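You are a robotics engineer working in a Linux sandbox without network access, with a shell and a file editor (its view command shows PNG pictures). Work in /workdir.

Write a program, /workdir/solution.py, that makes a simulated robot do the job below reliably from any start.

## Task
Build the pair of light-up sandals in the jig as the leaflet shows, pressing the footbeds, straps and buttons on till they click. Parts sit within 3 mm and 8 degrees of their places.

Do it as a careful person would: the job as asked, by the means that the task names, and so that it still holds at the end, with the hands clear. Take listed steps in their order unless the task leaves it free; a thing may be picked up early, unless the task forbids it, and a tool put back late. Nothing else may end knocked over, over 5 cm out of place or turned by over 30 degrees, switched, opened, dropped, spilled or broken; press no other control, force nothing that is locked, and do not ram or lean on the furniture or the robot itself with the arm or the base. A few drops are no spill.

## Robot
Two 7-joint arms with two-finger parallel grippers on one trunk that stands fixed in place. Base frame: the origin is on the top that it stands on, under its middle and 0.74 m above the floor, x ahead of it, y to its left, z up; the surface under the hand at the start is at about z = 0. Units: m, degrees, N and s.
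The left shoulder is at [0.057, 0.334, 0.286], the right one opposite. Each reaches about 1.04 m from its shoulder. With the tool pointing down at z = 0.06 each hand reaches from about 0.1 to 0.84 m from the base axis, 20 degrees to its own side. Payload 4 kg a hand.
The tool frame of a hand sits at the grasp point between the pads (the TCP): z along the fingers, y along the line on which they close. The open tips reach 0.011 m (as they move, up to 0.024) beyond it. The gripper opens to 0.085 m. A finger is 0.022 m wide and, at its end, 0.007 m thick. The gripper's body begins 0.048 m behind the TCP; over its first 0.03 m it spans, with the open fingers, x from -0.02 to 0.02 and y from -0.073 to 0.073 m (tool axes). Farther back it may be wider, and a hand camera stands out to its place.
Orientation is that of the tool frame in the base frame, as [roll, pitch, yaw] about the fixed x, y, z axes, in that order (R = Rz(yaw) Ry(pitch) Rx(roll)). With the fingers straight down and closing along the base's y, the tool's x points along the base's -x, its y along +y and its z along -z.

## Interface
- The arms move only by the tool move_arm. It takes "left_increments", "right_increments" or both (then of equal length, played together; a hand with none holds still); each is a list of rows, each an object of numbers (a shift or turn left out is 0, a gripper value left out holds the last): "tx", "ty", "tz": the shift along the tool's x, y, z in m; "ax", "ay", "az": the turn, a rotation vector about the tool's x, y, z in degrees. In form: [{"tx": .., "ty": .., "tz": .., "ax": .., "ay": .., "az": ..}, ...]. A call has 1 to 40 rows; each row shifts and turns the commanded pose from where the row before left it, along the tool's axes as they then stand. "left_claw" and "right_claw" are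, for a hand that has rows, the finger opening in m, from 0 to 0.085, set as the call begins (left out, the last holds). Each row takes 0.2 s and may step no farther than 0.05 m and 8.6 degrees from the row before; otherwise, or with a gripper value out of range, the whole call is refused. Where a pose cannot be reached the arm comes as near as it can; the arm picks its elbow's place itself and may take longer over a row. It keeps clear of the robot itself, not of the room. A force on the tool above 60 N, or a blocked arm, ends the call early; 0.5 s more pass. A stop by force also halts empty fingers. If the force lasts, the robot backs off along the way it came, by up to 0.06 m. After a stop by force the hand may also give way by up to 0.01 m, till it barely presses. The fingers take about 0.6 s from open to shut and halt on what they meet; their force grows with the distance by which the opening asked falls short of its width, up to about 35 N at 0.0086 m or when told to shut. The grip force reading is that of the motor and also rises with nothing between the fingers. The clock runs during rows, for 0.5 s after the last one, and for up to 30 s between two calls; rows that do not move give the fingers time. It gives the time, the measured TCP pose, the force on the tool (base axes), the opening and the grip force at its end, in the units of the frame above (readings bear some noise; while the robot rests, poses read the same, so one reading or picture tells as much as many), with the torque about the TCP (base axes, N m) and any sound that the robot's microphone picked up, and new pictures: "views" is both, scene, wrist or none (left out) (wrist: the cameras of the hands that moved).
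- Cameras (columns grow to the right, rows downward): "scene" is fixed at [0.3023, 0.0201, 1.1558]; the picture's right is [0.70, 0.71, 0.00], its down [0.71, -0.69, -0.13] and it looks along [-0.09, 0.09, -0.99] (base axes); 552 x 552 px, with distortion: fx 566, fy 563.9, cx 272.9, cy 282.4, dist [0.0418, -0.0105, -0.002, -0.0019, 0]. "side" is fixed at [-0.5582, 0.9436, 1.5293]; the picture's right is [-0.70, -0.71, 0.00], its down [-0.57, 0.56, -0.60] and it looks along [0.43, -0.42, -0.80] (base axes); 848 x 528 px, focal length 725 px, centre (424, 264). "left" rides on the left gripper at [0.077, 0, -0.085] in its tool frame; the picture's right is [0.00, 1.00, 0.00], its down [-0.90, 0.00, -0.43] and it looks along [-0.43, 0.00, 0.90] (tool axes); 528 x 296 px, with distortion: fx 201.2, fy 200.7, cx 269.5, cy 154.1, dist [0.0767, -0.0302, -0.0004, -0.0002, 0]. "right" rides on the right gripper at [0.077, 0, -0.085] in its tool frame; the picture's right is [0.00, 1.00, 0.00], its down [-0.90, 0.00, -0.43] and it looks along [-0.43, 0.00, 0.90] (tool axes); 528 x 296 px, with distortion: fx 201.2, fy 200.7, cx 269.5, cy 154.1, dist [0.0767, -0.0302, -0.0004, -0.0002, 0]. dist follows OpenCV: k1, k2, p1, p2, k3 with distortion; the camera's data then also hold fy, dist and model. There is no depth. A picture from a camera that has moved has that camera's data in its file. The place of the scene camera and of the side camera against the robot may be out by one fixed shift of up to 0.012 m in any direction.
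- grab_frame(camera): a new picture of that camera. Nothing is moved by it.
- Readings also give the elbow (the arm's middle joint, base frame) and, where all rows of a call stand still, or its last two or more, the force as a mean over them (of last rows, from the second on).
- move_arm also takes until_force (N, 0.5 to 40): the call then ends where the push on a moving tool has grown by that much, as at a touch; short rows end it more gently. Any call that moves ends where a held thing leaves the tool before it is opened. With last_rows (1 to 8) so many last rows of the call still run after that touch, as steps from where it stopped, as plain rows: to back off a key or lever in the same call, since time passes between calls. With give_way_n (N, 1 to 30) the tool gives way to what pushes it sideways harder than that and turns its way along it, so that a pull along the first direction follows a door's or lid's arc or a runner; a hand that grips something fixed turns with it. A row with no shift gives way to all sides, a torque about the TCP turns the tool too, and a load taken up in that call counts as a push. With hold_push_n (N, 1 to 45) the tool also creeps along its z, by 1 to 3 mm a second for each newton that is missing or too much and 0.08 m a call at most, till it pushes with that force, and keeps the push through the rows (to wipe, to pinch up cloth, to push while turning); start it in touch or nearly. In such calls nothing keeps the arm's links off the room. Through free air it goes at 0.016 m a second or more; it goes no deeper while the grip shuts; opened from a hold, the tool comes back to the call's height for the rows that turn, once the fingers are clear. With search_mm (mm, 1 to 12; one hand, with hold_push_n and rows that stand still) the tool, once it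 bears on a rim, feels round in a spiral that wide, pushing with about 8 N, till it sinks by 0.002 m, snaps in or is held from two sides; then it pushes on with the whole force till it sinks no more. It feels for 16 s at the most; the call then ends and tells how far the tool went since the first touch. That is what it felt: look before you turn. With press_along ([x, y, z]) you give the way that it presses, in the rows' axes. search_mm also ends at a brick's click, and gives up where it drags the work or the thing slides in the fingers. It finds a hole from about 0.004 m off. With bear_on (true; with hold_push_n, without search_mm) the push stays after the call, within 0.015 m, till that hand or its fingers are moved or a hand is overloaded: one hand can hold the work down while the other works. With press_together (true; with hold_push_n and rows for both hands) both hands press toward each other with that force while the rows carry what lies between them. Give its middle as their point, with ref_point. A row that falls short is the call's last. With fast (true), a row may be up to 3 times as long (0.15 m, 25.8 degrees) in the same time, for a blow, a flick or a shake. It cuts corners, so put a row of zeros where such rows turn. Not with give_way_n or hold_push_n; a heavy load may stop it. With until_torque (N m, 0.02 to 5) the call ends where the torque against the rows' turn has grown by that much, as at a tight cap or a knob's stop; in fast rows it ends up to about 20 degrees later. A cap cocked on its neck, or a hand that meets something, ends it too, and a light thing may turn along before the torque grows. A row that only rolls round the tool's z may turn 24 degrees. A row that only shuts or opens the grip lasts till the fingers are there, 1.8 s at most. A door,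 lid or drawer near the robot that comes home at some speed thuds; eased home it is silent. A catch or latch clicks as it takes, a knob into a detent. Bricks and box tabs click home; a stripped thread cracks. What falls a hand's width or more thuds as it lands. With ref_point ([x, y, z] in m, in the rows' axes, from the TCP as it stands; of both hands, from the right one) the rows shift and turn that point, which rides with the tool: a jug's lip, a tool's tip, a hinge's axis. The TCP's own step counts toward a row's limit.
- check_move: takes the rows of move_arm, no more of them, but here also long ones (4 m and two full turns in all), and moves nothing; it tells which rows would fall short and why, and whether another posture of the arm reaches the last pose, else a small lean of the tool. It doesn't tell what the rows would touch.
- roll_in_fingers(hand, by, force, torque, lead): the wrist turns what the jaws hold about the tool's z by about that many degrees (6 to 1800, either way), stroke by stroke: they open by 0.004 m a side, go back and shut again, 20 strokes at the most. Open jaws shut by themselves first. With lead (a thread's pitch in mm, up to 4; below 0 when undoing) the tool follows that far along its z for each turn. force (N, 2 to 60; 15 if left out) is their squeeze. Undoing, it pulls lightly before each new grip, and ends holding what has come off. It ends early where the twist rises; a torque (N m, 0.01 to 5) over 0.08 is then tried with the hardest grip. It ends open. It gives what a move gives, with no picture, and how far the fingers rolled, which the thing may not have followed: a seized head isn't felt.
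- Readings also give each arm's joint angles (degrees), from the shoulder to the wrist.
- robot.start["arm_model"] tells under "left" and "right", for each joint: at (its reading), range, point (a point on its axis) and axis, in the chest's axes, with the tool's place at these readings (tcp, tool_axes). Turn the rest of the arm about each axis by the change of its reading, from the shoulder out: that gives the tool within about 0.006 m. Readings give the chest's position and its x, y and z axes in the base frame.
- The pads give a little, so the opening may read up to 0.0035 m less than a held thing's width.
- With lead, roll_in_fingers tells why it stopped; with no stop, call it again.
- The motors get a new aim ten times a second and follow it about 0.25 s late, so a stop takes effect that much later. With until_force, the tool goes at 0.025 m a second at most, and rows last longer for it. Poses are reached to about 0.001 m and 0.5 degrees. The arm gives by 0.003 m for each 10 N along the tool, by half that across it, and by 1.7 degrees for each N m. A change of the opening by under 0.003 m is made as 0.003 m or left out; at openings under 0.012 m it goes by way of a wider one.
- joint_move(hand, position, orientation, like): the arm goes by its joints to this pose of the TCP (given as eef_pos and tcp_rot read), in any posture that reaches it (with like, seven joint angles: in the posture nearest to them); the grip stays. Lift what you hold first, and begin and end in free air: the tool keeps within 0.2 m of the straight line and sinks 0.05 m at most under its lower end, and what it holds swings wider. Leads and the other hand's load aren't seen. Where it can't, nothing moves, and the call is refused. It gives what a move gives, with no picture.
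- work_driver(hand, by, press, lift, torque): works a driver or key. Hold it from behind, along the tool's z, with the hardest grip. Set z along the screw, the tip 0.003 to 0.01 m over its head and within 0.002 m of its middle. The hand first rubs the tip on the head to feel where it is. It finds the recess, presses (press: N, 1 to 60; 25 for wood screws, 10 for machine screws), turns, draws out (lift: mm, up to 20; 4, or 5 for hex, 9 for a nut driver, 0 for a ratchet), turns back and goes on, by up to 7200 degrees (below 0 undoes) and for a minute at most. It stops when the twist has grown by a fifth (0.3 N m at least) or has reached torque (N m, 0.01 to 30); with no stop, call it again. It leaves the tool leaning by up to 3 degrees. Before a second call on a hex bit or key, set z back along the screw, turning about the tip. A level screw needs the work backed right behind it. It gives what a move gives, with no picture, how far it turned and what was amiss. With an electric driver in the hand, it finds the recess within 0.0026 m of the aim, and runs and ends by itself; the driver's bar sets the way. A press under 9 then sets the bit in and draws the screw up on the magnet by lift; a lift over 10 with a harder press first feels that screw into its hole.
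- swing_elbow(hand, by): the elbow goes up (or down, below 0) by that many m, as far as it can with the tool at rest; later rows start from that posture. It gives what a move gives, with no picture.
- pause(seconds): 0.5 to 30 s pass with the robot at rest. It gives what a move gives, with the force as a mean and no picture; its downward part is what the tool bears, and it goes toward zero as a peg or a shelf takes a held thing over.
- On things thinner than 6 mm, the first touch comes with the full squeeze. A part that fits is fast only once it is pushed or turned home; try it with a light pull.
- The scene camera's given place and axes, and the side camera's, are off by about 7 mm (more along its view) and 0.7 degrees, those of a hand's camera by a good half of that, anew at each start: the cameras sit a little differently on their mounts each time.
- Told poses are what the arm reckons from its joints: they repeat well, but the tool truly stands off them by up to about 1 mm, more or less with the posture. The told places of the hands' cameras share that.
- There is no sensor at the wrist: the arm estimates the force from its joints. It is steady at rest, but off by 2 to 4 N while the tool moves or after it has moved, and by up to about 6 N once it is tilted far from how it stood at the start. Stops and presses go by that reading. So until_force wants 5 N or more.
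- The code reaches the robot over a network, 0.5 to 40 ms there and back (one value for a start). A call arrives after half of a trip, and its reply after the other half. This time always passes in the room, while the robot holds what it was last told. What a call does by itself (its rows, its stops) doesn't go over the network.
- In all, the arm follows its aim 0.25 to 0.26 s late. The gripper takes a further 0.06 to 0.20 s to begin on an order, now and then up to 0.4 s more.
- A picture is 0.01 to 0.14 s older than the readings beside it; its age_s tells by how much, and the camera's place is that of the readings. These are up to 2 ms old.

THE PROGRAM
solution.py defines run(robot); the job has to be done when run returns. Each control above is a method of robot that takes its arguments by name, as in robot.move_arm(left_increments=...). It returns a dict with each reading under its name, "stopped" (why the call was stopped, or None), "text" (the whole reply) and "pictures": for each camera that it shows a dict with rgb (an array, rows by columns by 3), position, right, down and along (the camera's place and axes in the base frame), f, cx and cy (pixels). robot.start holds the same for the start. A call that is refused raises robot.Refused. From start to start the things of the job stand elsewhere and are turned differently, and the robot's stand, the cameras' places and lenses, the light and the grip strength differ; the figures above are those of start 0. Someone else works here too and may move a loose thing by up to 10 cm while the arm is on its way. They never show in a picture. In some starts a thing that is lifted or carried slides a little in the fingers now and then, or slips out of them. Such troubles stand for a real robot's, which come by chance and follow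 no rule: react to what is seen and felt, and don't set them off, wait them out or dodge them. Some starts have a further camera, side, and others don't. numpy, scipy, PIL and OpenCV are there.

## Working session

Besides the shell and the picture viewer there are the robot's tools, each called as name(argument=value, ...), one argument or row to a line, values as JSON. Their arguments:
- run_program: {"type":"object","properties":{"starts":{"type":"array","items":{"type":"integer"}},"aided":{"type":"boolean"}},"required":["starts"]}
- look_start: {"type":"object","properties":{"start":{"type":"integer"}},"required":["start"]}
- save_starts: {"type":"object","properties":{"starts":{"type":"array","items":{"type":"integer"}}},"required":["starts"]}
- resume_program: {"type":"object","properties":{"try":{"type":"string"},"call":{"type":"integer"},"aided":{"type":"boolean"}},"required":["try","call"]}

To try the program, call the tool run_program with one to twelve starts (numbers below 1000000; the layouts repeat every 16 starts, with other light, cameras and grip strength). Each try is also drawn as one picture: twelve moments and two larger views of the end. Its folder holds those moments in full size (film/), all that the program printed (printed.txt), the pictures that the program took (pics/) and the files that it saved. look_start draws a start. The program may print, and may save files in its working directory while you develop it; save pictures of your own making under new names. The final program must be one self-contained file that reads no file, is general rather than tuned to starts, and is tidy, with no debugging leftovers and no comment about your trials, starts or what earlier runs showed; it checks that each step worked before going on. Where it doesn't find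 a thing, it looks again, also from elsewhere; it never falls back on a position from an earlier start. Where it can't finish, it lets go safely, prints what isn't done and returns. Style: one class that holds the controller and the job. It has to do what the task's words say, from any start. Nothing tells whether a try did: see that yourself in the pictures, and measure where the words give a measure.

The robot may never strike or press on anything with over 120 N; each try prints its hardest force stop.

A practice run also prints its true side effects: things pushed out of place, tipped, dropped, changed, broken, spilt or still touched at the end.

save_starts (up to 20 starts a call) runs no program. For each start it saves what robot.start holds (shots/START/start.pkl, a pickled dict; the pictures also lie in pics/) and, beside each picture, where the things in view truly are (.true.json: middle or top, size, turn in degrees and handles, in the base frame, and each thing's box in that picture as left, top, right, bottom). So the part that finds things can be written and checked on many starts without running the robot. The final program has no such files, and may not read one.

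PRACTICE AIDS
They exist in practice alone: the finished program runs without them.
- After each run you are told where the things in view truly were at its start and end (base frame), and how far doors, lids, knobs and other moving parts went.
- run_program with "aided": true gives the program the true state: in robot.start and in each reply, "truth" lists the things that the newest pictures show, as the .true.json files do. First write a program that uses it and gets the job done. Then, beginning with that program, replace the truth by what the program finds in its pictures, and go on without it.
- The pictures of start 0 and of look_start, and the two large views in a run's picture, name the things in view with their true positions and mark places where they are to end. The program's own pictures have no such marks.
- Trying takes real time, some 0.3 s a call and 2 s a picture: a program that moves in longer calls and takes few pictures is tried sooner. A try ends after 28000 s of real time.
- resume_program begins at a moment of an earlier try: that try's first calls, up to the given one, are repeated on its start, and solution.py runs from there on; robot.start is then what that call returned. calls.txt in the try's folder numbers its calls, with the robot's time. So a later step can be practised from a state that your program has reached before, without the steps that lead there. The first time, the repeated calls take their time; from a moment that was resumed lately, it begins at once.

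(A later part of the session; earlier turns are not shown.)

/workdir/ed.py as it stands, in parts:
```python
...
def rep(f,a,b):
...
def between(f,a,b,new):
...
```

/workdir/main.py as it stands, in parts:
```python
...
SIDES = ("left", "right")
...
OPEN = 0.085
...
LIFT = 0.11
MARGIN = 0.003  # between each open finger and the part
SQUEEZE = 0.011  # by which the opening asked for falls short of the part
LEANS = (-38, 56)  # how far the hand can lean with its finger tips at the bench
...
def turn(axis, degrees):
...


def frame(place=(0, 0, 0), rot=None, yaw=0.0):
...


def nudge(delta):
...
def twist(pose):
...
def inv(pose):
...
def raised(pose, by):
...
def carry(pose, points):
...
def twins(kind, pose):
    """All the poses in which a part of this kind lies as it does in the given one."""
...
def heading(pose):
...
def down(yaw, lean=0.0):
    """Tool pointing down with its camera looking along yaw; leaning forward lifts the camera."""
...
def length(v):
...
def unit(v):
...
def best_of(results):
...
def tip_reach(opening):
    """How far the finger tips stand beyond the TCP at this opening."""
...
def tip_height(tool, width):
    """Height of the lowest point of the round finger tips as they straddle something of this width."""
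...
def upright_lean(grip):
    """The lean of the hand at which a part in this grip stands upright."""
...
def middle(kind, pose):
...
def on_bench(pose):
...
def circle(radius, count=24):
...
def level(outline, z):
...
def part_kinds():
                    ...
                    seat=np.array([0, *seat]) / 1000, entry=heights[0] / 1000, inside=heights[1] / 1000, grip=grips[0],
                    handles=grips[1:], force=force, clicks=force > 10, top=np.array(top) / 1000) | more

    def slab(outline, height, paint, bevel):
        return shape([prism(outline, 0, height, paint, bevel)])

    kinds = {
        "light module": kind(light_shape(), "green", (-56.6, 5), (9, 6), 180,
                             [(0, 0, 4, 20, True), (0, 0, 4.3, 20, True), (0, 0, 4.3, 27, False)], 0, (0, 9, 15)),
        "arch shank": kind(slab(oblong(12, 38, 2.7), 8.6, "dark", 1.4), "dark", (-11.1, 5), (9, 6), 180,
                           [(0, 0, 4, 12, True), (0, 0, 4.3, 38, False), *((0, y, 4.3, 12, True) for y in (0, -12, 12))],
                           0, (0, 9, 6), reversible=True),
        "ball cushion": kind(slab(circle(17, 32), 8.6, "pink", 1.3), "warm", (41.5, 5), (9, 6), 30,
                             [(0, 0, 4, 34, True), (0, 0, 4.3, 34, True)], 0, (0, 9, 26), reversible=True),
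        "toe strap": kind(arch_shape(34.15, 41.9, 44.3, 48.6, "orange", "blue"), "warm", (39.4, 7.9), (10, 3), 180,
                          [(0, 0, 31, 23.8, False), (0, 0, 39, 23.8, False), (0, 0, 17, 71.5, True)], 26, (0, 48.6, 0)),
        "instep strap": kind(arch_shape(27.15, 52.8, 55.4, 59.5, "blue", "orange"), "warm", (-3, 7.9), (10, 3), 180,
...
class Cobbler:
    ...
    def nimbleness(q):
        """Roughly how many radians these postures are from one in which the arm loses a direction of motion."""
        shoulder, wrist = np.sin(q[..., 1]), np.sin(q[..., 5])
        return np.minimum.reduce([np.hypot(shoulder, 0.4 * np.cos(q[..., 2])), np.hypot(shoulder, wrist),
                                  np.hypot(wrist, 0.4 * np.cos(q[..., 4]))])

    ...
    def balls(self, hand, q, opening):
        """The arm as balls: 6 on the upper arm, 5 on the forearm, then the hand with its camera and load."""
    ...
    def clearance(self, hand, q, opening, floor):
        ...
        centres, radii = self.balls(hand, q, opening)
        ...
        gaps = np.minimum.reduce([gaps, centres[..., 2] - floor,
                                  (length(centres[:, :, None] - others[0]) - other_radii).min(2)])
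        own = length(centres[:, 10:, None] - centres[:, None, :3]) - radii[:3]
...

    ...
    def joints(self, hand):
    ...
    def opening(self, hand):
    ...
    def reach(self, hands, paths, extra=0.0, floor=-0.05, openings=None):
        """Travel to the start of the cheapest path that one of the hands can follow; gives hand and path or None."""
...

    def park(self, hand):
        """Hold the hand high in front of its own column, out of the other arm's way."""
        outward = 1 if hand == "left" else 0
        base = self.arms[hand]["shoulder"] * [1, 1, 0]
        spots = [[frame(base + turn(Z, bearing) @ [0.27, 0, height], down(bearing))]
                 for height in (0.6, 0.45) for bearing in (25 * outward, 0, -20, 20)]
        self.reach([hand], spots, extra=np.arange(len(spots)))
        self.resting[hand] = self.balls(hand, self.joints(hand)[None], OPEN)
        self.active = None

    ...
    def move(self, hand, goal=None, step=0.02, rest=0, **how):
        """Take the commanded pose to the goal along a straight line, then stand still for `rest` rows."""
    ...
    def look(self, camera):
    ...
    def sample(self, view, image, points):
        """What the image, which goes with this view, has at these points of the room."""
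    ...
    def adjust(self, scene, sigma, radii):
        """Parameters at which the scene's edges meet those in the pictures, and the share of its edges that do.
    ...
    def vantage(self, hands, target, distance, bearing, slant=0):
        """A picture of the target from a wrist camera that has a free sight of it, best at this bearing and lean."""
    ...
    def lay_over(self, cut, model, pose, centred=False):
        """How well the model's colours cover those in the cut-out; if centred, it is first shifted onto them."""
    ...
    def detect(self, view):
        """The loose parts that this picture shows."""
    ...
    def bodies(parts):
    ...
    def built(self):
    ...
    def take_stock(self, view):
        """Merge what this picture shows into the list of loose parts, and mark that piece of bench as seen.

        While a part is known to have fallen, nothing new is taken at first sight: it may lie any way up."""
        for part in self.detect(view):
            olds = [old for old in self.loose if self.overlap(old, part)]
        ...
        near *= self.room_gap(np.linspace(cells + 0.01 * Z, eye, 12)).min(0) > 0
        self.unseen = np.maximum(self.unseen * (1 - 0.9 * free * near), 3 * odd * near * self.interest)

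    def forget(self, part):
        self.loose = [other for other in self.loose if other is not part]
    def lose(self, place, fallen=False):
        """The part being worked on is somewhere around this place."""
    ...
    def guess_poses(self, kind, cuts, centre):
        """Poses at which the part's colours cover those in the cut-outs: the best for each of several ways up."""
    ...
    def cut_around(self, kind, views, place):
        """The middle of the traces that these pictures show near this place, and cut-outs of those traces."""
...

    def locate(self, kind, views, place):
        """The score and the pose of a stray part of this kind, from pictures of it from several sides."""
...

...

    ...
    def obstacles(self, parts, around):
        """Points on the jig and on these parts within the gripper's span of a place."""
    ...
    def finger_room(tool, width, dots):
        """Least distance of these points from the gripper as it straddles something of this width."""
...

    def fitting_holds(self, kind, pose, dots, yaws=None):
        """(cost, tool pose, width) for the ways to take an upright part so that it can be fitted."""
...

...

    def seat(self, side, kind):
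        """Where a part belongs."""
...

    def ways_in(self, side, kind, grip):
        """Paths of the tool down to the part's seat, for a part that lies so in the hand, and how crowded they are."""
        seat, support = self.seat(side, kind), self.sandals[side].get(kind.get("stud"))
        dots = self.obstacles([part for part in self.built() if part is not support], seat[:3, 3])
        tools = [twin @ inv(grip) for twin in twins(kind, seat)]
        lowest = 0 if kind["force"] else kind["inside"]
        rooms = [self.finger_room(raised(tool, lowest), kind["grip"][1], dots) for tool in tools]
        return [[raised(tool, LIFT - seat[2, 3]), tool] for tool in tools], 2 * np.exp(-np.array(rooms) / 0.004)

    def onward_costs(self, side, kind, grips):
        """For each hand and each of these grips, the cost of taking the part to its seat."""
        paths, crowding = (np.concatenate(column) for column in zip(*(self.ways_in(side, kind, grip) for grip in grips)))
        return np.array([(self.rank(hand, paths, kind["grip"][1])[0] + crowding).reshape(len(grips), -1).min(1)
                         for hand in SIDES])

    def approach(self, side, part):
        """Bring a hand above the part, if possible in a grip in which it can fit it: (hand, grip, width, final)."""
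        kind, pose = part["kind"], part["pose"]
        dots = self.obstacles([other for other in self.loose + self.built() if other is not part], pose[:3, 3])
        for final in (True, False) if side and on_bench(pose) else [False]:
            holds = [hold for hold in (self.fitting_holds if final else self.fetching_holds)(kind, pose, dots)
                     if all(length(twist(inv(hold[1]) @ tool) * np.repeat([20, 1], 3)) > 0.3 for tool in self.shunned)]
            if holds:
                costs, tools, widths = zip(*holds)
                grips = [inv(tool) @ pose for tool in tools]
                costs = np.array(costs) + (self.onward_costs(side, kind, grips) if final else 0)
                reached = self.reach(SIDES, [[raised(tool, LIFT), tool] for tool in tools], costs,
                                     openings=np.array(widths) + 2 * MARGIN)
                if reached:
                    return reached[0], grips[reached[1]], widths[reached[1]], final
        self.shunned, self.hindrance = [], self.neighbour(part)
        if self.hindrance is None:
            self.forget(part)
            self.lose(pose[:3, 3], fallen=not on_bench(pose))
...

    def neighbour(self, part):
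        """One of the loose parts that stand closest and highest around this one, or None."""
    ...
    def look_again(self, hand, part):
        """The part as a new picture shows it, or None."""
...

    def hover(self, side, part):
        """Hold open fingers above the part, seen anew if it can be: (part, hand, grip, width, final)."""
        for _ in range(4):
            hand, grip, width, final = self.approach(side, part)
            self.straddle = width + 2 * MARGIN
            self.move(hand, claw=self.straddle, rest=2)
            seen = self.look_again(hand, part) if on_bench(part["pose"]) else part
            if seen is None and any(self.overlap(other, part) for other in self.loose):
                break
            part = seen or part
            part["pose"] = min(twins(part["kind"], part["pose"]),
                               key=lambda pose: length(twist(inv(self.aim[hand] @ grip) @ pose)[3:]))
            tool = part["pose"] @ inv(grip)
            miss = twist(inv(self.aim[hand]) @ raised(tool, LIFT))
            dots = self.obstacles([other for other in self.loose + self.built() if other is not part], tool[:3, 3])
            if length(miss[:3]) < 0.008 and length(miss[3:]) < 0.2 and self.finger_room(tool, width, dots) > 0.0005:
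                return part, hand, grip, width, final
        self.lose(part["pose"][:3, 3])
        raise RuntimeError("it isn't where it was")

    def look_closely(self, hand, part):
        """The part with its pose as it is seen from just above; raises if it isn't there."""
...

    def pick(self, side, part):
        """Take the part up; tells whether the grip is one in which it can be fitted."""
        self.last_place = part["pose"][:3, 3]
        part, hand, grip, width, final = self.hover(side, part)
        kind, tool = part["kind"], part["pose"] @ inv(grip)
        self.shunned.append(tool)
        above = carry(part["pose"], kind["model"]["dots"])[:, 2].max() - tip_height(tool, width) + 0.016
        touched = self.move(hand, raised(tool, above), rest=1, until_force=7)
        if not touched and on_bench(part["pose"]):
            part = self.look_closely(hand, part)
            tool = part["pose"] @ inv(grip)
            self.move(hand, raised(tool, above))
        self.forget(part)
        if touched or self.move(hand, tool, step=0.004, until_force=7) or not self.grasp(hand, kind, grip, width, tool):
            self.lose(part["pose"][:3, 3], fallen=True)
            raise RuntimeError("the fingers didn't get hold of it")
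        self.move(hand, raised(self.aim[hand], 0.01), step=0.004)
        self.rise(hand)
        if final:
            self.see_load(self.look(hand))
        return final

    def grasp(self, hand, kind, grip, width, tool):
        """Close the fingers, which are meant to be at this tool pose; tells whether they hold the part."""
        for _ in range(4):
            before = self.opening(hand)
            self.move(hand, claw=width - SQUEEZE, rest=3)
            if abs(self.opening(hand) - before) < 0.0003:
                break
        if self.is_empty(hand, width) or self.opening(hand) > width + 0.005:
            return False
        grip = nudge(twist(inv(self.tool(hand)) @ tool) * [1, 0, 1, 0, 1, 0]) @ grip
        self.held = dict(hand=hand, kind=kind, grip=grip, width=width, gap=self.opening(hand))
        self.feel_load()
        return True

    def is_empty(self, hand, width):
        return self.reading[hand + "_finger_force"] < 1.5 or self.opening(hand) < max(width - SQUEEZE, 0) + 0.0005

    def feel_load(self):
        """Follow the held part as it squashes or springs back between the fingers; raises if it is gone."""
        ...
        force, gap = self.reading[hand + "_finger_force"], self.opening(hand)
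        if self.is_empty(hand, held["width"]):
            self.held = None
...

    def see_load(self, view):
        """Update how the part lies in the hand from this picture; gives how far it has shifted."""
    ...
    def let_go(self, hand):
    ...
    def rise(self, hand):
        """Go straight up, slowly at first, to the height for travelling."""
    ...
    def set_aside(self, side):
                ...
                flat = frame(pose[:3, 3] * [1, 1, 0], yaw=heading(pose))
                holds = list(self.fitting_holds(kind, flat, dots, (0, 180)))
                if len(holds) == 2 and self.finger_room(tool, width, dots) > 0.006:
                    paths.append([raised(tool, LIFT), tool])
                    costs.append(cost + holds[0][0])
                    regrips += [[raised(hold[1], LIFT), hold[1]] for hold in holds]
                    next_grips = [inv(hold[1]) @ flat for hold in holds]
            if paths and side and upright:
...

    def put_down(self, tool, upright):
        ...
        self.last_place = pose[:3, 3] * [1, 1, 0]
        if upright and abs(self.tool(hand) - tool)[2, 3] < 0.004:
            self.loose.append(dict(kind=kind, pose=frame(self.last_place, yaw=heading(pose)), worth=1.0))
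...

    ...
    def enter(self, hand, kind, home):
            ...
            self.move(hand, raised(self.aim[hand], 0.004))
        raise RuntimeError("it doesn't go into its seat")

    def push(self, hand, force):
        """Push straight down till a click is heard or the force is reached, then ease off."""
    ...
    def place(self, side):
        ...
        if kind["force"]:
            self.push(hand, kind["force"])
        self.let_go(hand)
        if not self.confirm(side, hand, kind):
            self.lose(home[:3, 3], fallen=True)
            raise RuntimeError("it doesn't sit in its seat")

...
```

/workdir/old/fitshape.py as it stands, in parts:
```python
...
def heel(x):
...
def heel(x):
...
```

View /workdir/tmp/a.png

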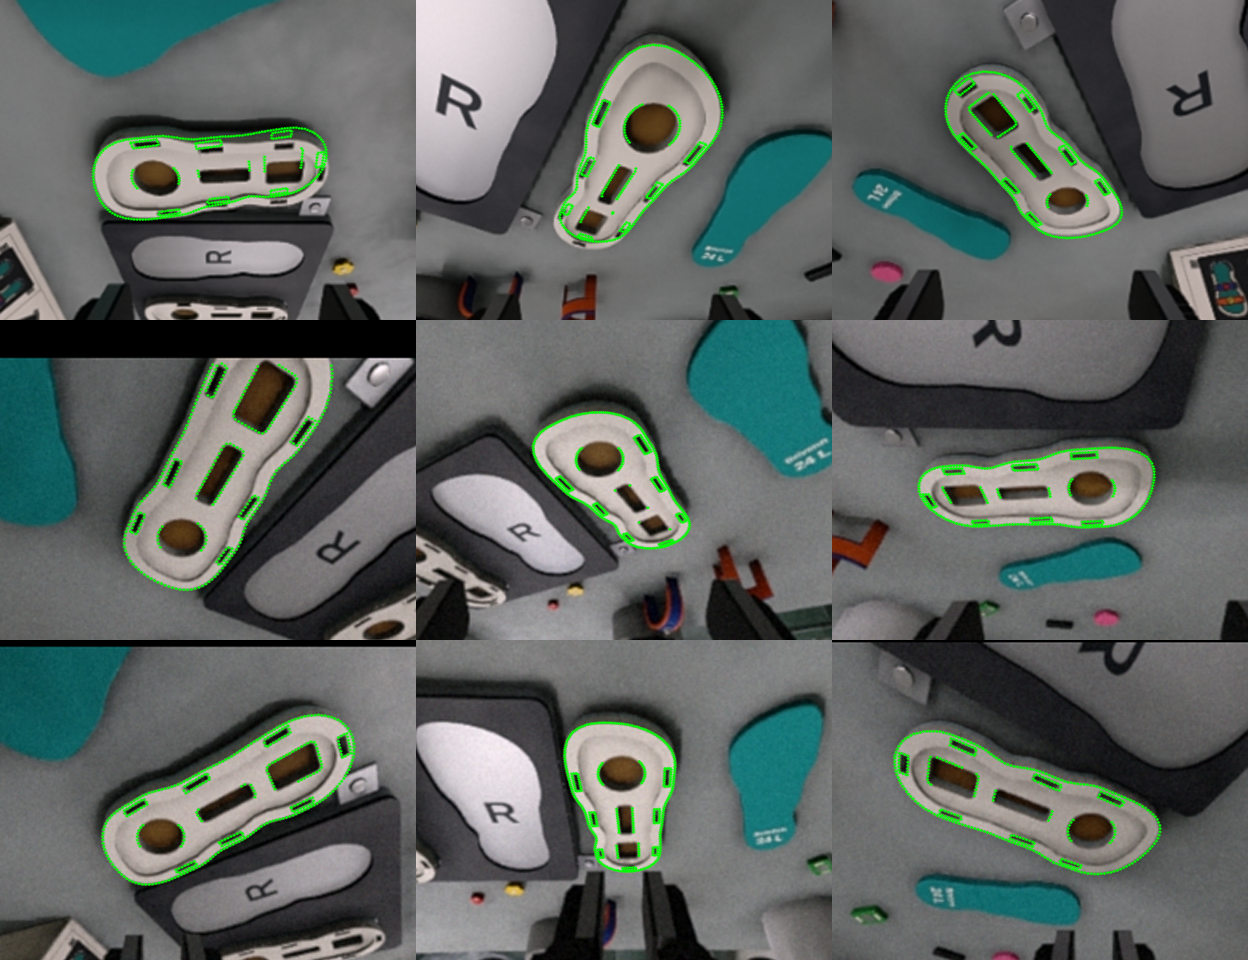

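```bash
cd /workdir; cp -r src old/src_019; cat > tmp/e.py <<'E'
import sys; sys.path.insert(0,'/workdir')
from ed import *
# light grip
rep('1_head.py',"[(0, 0, 4, 20, True), (0, 0, 4.3, 20, True),","[(0, 4, 4, 20, True), (0, 0, 4.3, 20, True),")
# park, margins
between('3_motion.py','    def park(self, hand):','        self.resting[hand] = self.balls(hand, self.joints(hand)[None], OPEN)\n        self.active = None','''    def park(self, hand):
        """Hold the hand high in front of its own column, out of the other arm's way."""
        base = self.arms[hand]["shoulder"] * [1, 1, 0]
        spots = [[frame(base + turn(Z, bearing) @ [ahead, 0, height], down(bearing + 180, lean))]
                 for ahead, height, lean in ((0.385, 0.66, 50), (0.27, 0.45, 0)) for bearing in (0, -20, 20)]
        self.reach([hand], spots, extra=2 * np.arange(len(spots)))
''')
rep('3_motion.py',"(length(centres[:, :, None] - others[0]) - other_radii).min(2)])","(length(centres[:, :, None] - others[0]) - other_radii).min(2) - 0.005])")
rep('3_motion.py',"""        shoulder, wrist = np.sin(q[..., 1]), np.sin(q[..., 5])
        return np.minimum.reduce([np.hypot(shoulder, 0.4 * np.cos(q[..., 2])), np.hypot(shoulder, wrist),
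                                  np.hypot(wrist, 0.4 * np.cos(q[..., 4]))])""","""        shoulder, wrist = np.sin(q[..., 1]), np.sin(q[..., 5])
        return np.minimum.reduce([np.hypot(shoulder, 0.4 * np.cos(q[..., 2])), np.hypot(shoulder, wrist),
                                  np.hypot(wrist, 0.4 * np.cos(q[..., 4])), 0.7 * abs(q[..., 3])])""")
# holds
between('6_pick.py','    def fitting_holds(','    def seat(','''    def fitting_holds(self, kind, poses, dots):
        """The holds in which a part that stands upright in one of these poses can be taken and then fitted.

        A hold has a cost, the tool's pose, the part's width, the span to be straddled, and the turn that the closing
        fingers give the part."""
        point, width, along_x = kind["grip"]
        for pose, yaw in itertools.product(poses, (0, 180)):
            options = []
            for offset in (0, 0.004, -0.004):
                tool = pose @ frame(point, down(yaw + 90 * along_x)) @ frame([offset, 0, -tip_reach(width)])
                room = self.finger_room(tool, width, dots)
                if room > 0.001:
                    options.append((150 * abs(offset) + 2 * math.exp(-room / 0.004), tool))
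            if options:
                cost, tool = min(options, key=lambda option: option[0])
                yield dict(cost=cost, tool=tool, width=width, span=width, turn=frame(), final=True)

    def fetching_holds(self, kind, pose, dots, skews):
        """The holds in which a part can be taken however it lies, to be set down more nearly upright."""
        own = carry(pose, kind["model"]["dots"])
        for (point, width, along_x), yaw, skew, lean in itertools.product(
                kind["handles"], range(0, 360, min(kind["period"], 180)), skews, (0, 14, -14, 26, -26, 38, 47, *LEANS)):
            handle, tip, span = carry(pose, point), tip_reach(width), width + 0.0005 * abs(skew)
            swing = frame(handle, yaw=skew) @ frame(-handle)
            axis = (swing @ pose)[:3, :3] @ turn(Z, yaw + 90 * along_x) @ Y
            slope, options = math.degrees(math.asin(np.clip(axis[2], -1, 1))), []
            rot = down(math.degrees(math.atan2(-axis[0], axis[1]))) @ turn(X, -slope) @ turn(Y, lean)
            wanted = upright_lean(rot.T @ (swing @ pose)[:3, :3])
            cost = abs(lean) / 36 + abs(slope) / 20 + abs(skew) / 20 + abs(wanted - np.clip(wanted, *LEANS)) / 12
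            for offset, depth in itertools.product((0, 0.004, -0.004, 0.008, -0.008), (0.007, 0.002, -0.001)):
                tool = frame(handle, rot) @ frame([offset, 0, depth - tip])
                tool = raised(tool, max(own[:, 2].min() + 0.002 - tip_height(tool, width), 0))
                x, _, z = carry(inv(tool), handle)
                inset = min(0.0095 - abs(x), tip - z)
                if abs(slope) < 35 and inset > -0.0015 and span + 2 * MARGIN < OPEN:
                    options.append((cost + 100 * abs(x) + math.exp(-inset / 0.002), tool))
            for cost, tool in sorted(options, key=lambda option: option[0]):
                _, y, z = carry(inv(tool), own).T
                near = np.vstack([dots, own[(abs(y) > span / 2 + 0.002) & (z < tip - 0.014) | (z < -0.045)]])
                room = self.finger_room(tool, span, near)
                if room > 0.001 and self.finger_room(raised(tool, 0.02), span, near) > 0.001:
                    yield dict(cost=cost + 2 * math.exp(-room / 0.004), tool=tool, width=width, span=span, turn=swing,
                               final=False)
                    break

''')
between('6_pick.py','    def ways_in(','    def onward_costs(','''    def ways_in(self, side, kind, grip):
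        """Paths of the tool down to the part's seat, for a part that lies so in the hand, and how crowded they are.

        Fingers well behind their proper place would catch on the outsole's rim, which narrows toward the heel."""
        seat, support = self.seat(side, kind), self.sandals[side].get(kind.get("stud"))
        dots = self.obstacles([part for part in self.built() if part is not support], seat[:3, 3])
        tools, (point, width, _) = [twin @ inv(grip) for twin in twins(kind, seat)], kind["grip"]
        rooms = np.array([self.finger_room(raised(tool, 0 if kind["force"] else kind["inside"]), width, dots)
                          for tool in tools])
        behind = [(inv(seat) @ tool)[1, 3] < point[1] - 0.0065 for tool in tools]
        return ([[raised(tool, LIFT - seat[2, 3]), tool] for tool in tools],
                np.where(behind, np.inf, 2 * np.exp(-rooms / 0.004)))

''')
between('6_pick.py','    def approach(','        self.shunned, self.hindrance = [], self.neighbour(part)','''    def approach(self, side, part):
        """Bring a hand above the part, if possible in a hold in which it can fit it; gives the hand and the hold.

        The hold also tells how the part lies between the open fingers, and between the closed ones."""
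        kind, pose = part["kind"], part["pose"]
        dots = self.obstacles([other for other in self.loose + self.built() if other is not part], pose[:3, 3])
        for holds in (self.fitting_holds(kind, twins(kind, pose) if side and on_bench(pose) else [], dots),
                      self.fetching_holds(kind, pose, dots, [0]), self.fetching_holds(kind, pose, dots, [18, -18, 32, -32])):
            holds = [dict(hold, lie=inv(hold["tool"]) @ pose, grip=inv(hold["tool"]) @ hold["turn"] @ pose) for hold in holds
                     if all(length(twist(inv(hold["tool"]) @ tool) * np.repeat([20, 1], 3)) > 0.3 for tool in self.shunned)]
            if holds:
                costs, tools, spans, grips = ([hold[key] for hold in holds] for key in ("cost", "tool", "span", "grip"))
                costs = np.array(costs) + (self.onward_costs(side, kind, grips) if holds[0]["final"] else 0)
                reached = self.reach(SIDES, [[raised(tool, LIFT), tool] for tool in tools], costs,
                                     openings=np.array(spans) + 2 * MARGIN)
                if reached:
                    return reached[0], holds[reached[1]]
''')
between('6_pick.py','    def hover(','        self.lose(part["pose"][:3, 3])\n        raise RuntimeError("it isn\'t where it was")\n\n    def look_closely','''    def hover(self, side, part):
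        """Hold open fingers above the part, seen anew if it can be; gives the part, the hand and the hold."""
        for _ in range(4):
            hand, hold = self.approach(side, part)
            self.straddle = hold["span"] + 2 * MARGIN
            self.move(hand, claw=self.straddle, rest=2)
            seen = self.look_again(hand, part) if on_bench(part["pose"]) else part
            if seen is None and any(self.overlap(other, part) for other in self.loose):
                break
            part = seen or part
            part["pose"] = min(twins(part["kind"], part["pose"]),
                               key=lambda pose: length(twist(inv(self.aim[hand] @ hold["lie"]) @ pose)[3:]))
            tool = part["pose"] @ inv(hold["lie"])
            miss = twist(inv(self.aim[hand]) @ raised(tool, LIFT))
            dots = self.obstacles([other for other in self.loose + self.built() if other is not part], tool[:3, 3])
            if length(miss[:3]) < 0.008 and length(miss[3:]) < 0.27 and self.finger_room(tool, hold["span"], dots) > 0.0005:
                return part, hand, hold
''')
between('6_pick.py','    def pick(','    def feel_load(','''    def pick(self, side, part):
        """Take the part up; tells whether the grip is one in which it can be fitted."""
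        self.last_place = part["pose"][:3, 3]
        part, hand, hold = self.hover(side, part)
        kind, tool = part["kind"], part["pose"] @ inv(hold["lie"])
        self.shunned.append(tool)
        above = carry(part["pose"], kind["model"]["dots"])[:, 2].max() - tip_height(tool, hold["span"]) + 0.016
        touched = self.move(hand, raised(tool, above), rest=1, until_force=7)
        if not touched and on_bench(part["pose"]):
            part = self.look_closely(hand, part)
            tool = part["pose"] @ inv(hold["lie"])
            self.move(hand, raised(tool, above))
        self.forget(part)
        if touched or self.move(hand, tool, step=0.004, until_force=7) or not self.grasp(hand, kind, hold, tool):
            self.lose(part["pose"][:3, 3], fallen=True)
            raise RuntimeError("the fingers didn't get hold of it")
        self.move(hand, raised(self.aim[hand], 0.01), step=0.004)
        self.rise(hand)
        if hold["final"]:
            self.see_load(self.look(hand))
        return hold["final"]

    def grasp(self, hand, kind, hold, tool):
        """Close the fingers, which are meant to be at this tool pose; tells whether they hold the part.

        As a soft part gives way the robot may take it for lost and halt the fingers; they are then told anew."""
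        claw = hold["width"] - SQUEEZE
        for _ in range(6):
            before = self.opening(hand)
            if self.move(hand, claw=claw, rest=3):
                claw = min(claw, self.opening(hand) - LEAST_STROKE)
            elif abs(self.opening(hand) - before) < 0.0004:
                break
        if self.is_empty(hand) or self.opening(hand) > hold["width"] + 0.005:
            return False
        grip = nudge(twist(inv(self.tool(hand)) @ tool) * [1, 0, 1, 0, 1, 0]) @ hold["grip"]
        self.held = dict(hand=hand, kind=kind, grip=grip, width=hold["width"], gap=self.opening(hand), trusted=True)
        self.straddle = hold["width"] + 2 * MARGIN
        self.feel_load()
        return True

    def is_empty(self, hand):
        return self.reading[hand + "_finger_force"] < 1.5 or self.opening(hand) < 0.0012

''')
rep('6_pick.py','if self.is_empty(hand, held["width"]):','if self.is_empty(hand):')
rep('1_head.py','SQUEEZE = 0.011','LEAST_STROKE = 0.0032  # of the fingers\nSQUEEZE = 0.011')
rep('6_pick.py','''                holds = list(self.fitting_holds(kind, flat, dots, (0, 180)))''','''                holds = list(self.fitting_holds(kind, [flat], dots))''')
rep('6_pick.py','''                    costs.append(cost + holds[0][0])
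                    regrips += [[raised(hold[1], LIFT), hold[1]] for hold in holds]
                    next_grips = [inv(hold[1]) @ flat for hold in holds]''','''                    costs.append(cost + holds[0]["cost"])
                    regrips += [[raised(hold["tool"], LIFT), hold["tool"]] for hold in holds]
                    next_grips = [inv(hold["tool"]) @ flat for hold in holds]''')
rep('6_pick.py','''        if upright and abs(self.tool(hand) - tool)[2, 3] < 0.004:''','''        if upright and self.held["trusted"] and abs(self.tool(hand) - tool)[2, 3] < 0.004:''')
rep('7_place.py','''        raise RuntimeError("it doesn't go into its seat")''','''        self.held["trusted"] = False
        raise RuntimeError("it doesn't go into its seat")''')
rep('7_place.py','''            self.push(hand, kind["force"])
        self.let_go(hand)''','''            self.push(hand, kind["force"])
        else:
            self.straddle = self.held["width"] + LEAST_STROKE
        self.let_go(hand)''')
# locate
rep('5_find.py','''        """Merge what this picture shows into the list of loose parts, and mark that piece of bench as seen.

        While a part is known to have fallen, nothing new is taken at first sight: it may lie any way up."""
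        for part in self.detect(view):''','''        """Merge the parts in this picture into the list of loose ones, mark that piece of bench as seen, and give them.

        While a part is known to have fallen, nothing new is taken at first sight: it may lie any way up."""
        parts = self.detect(view)
        for part in parts:''')
rep('5_find.py','''3 * odd * near * self.interest)
''','''3 * odd * near * self.interest)
        return parts
''')
between('5_find.py','    def locate(',None,'''    def hole_darkness(self, views, pose):
        """How much darker than its rim the middle of a button's underside looks, if it lies in this pose."""
        points = carry(pose, level(np.vstack([circle(0.001, 8), circle(0.0054, 8)]), 0))
        shades = [np.median(self.sample(view, view["rgb"].max(2), points).reshape(2, -1), axis=1) for view in views
                  if unit(pose[:3, 3] - view["camera"][:3, 3]) @ pose[:3, 2] > 0.3]
        return max((1 - hole / (rim + 1) for hole, rim in shades), default=0.35)

    def locate(self, kind, views, place, guesses):
        """The score and the pose of a stray part of this kind, from pictures of it from several sides."""
        (centre, cuts), pivot, results = self.cut_around(kind, views, place), frame(kind["middle"]), [(0.0, None)]
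        others = self.bodies([part for part in self.loose + self.built() if length(part["pose"][:3, 3] - centre) < 0.15])
        flip = pivot @ frame(rot=turn(Y, 180)) @ inv(pivot)
        for guess in [*guesses, *self.guess_poses(kind, cuts, centre)] if len(cuts) > 1 else []:
            def scene(delta):
                return [(cut["view"], cut["view"]["camera"], kind["model"], guess @ pivot @ nudge(delta) @ inv(pivot),
                         others + cut["view"]["hiders"]) for cut in cuts]

            delta, quality = self.adjust(scene, np.repeat([0.003, 0.1], 3), (6, 4, 3, 2))
            pose = scene(delta)[0][3]
            overlap = np.mean([self.lay_over(cut, kind["colours"], pose)[0] for cut in cuts])
            if "stud" in kind:
                pose = max(pose, pose @ flip, key=lambda pose: self.hole_darkness(views, pose))
            if "reversible" in kind and pose[2, 2] < 0:
                pose = pose @ flip
            flat = abs(pose[2, :3]).max() > 0.985 and abs(carry(pose, kind["model"]["dots"])[:, 2].min()) < 0.003
            results.append(((2 * overlap + quality) / 3 + 0.01 * pose[2, 2] + 0.04 * flat, pose))
        return best_of(results)

    def study(self, kind, place):
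        """Look at this place from three sides, and take a part of this kind into stock however it lies there."""
        bearing, distance = self.random.uniform(0, 120), 0.18 + 0.4 * np.ptp(kind["model"]["dots"])
        views = [view for k in range(3) if (view := self.vantage(SIDES, place, distance, bearing + 120 * k, -25))]
        guesses = [part["pose"] for view in views for part in self.take_stock(view) if part["kind"] is kind]
        score, pose = self.locate(kind, views, place, guesses) if len(views) > 1 else (0.0, None)
        if score > 0.42:
            pose = raised(pose, -carry(pose, kind["model"]["dots"])[:, 2].min(initial=0))
            centre = middle(kind, pose)
            if pose[2, 2] > 0.98 and centre[2] < kind["middle"][2] + 0.004:
                pose = frame(centre * [1, 1, 0], yaw=heading(pose)) @ frame(-kind["middle"] * [1, 1, 0])
            self.loose.append(dict(kind=kind, pose=pose, worth=1.0 if on_bench(pose) else 2.0))
            self.last_place, self.fallen = centre * [1, 1, 0], False
''')
E
python3 tmp/e.py && python3 build.py && grep -n "is_empty\|fitting_holds\|fetching_holds" main.py; sed -n '/def free_poses/,/def put_down/p' main.py | head -5; cat sim.py | head -40
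```

```text
1348:    def fitting_holds(self, kind, poses, dots):
1365:    def fetching_holds(self, kind, pose, dots, skews):
1428:        for holds in (self.fitting_holds(kind, twins(kind, pose) if side and on_bench(pose) else [], dots),
1429:                      self.fetching_holds(kind, pose, dots, [0]), self.fetching_holds(kind, pose, dots, [18, -18, 32, -32])):
1537:        if self.is_empty(hand) or self.opening(hand) > hold["width"] + 0.005:
1545:    def is_empty(self, hand):
1552:        if self.is_empty(hand):
1625:                holds = list(self.fitting_holds(kind, [flat], dots))
    def free_poses(self, kind, rest):
        """Poses on the bench in which a part that rests so would lie clear of everything, with their costs."""
        tree = cKDTree(np.vstack([carry(pose, model["dots"])[:, :2] for model, pose in
                                  [(self.jig_model, self.jig), *self.bodies(self.loose + self.built())]]))
        dots = carry(rest, kind["model"]["dots"][::len(kind["model"]["dots"]) // 60 + 1])
"""Kinematic dry run: a fake robot that replays nothing, to catch exceptions up to the first picture."""
import sys,types,numpy as np,tools,dev
from main import *
for s in map(int,sys.argv[1:]):
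    st=tools.load(s); c=Cobbler(types.SimpleNamespace(start=st))
    views=[c.as_view(n,p) for n,p in st['pictures'].items()]; c.find_jig(views); c.find_leaflet([v for v in views if v['name'] in SIDES])
    got=[]; c.travel=lambda h,t,q:(got.append(c.route(h,q,True)),True)[1]; c.look=lambda h:1
    c.park('right'); print(s,[c.vantage([h],c.jig[:3,3],0.25,b) for h in SIDES for b in (0,100,-100)],[None if g is None else len(g) for g in got])
```

```bash
cd /workdir && ls && cat solution.py && wc -l src/* main.py
```

```text
__pycache__
build.py
collect.py
dev.py
ed.py
fv.py
main.py
old
pics
py
rect.py
rl.py
runs
shots
sim.py
so.py
solution.py
src
start0
t3.py
t4.py
t6.py
t7.py
t8.py
t9.py
tmp
tools.py
wrap_normal.py
import sys; sys.path.insert(0,'/workdir')
from main import *
import dev
def run(robot):
    dev.go(dev.traced(Cobbler)(dev.Recorder(robot)))
   384 src/1_head.py
    28 src/2_class.py
   276 src/3_motion.py
   203 src/4_vision.py
   439 src/5_find.py
   326 src/6_pick.py
   177 src/7_place.py
     3 src/9_end.py
  1836 main.py
  3672 total
```

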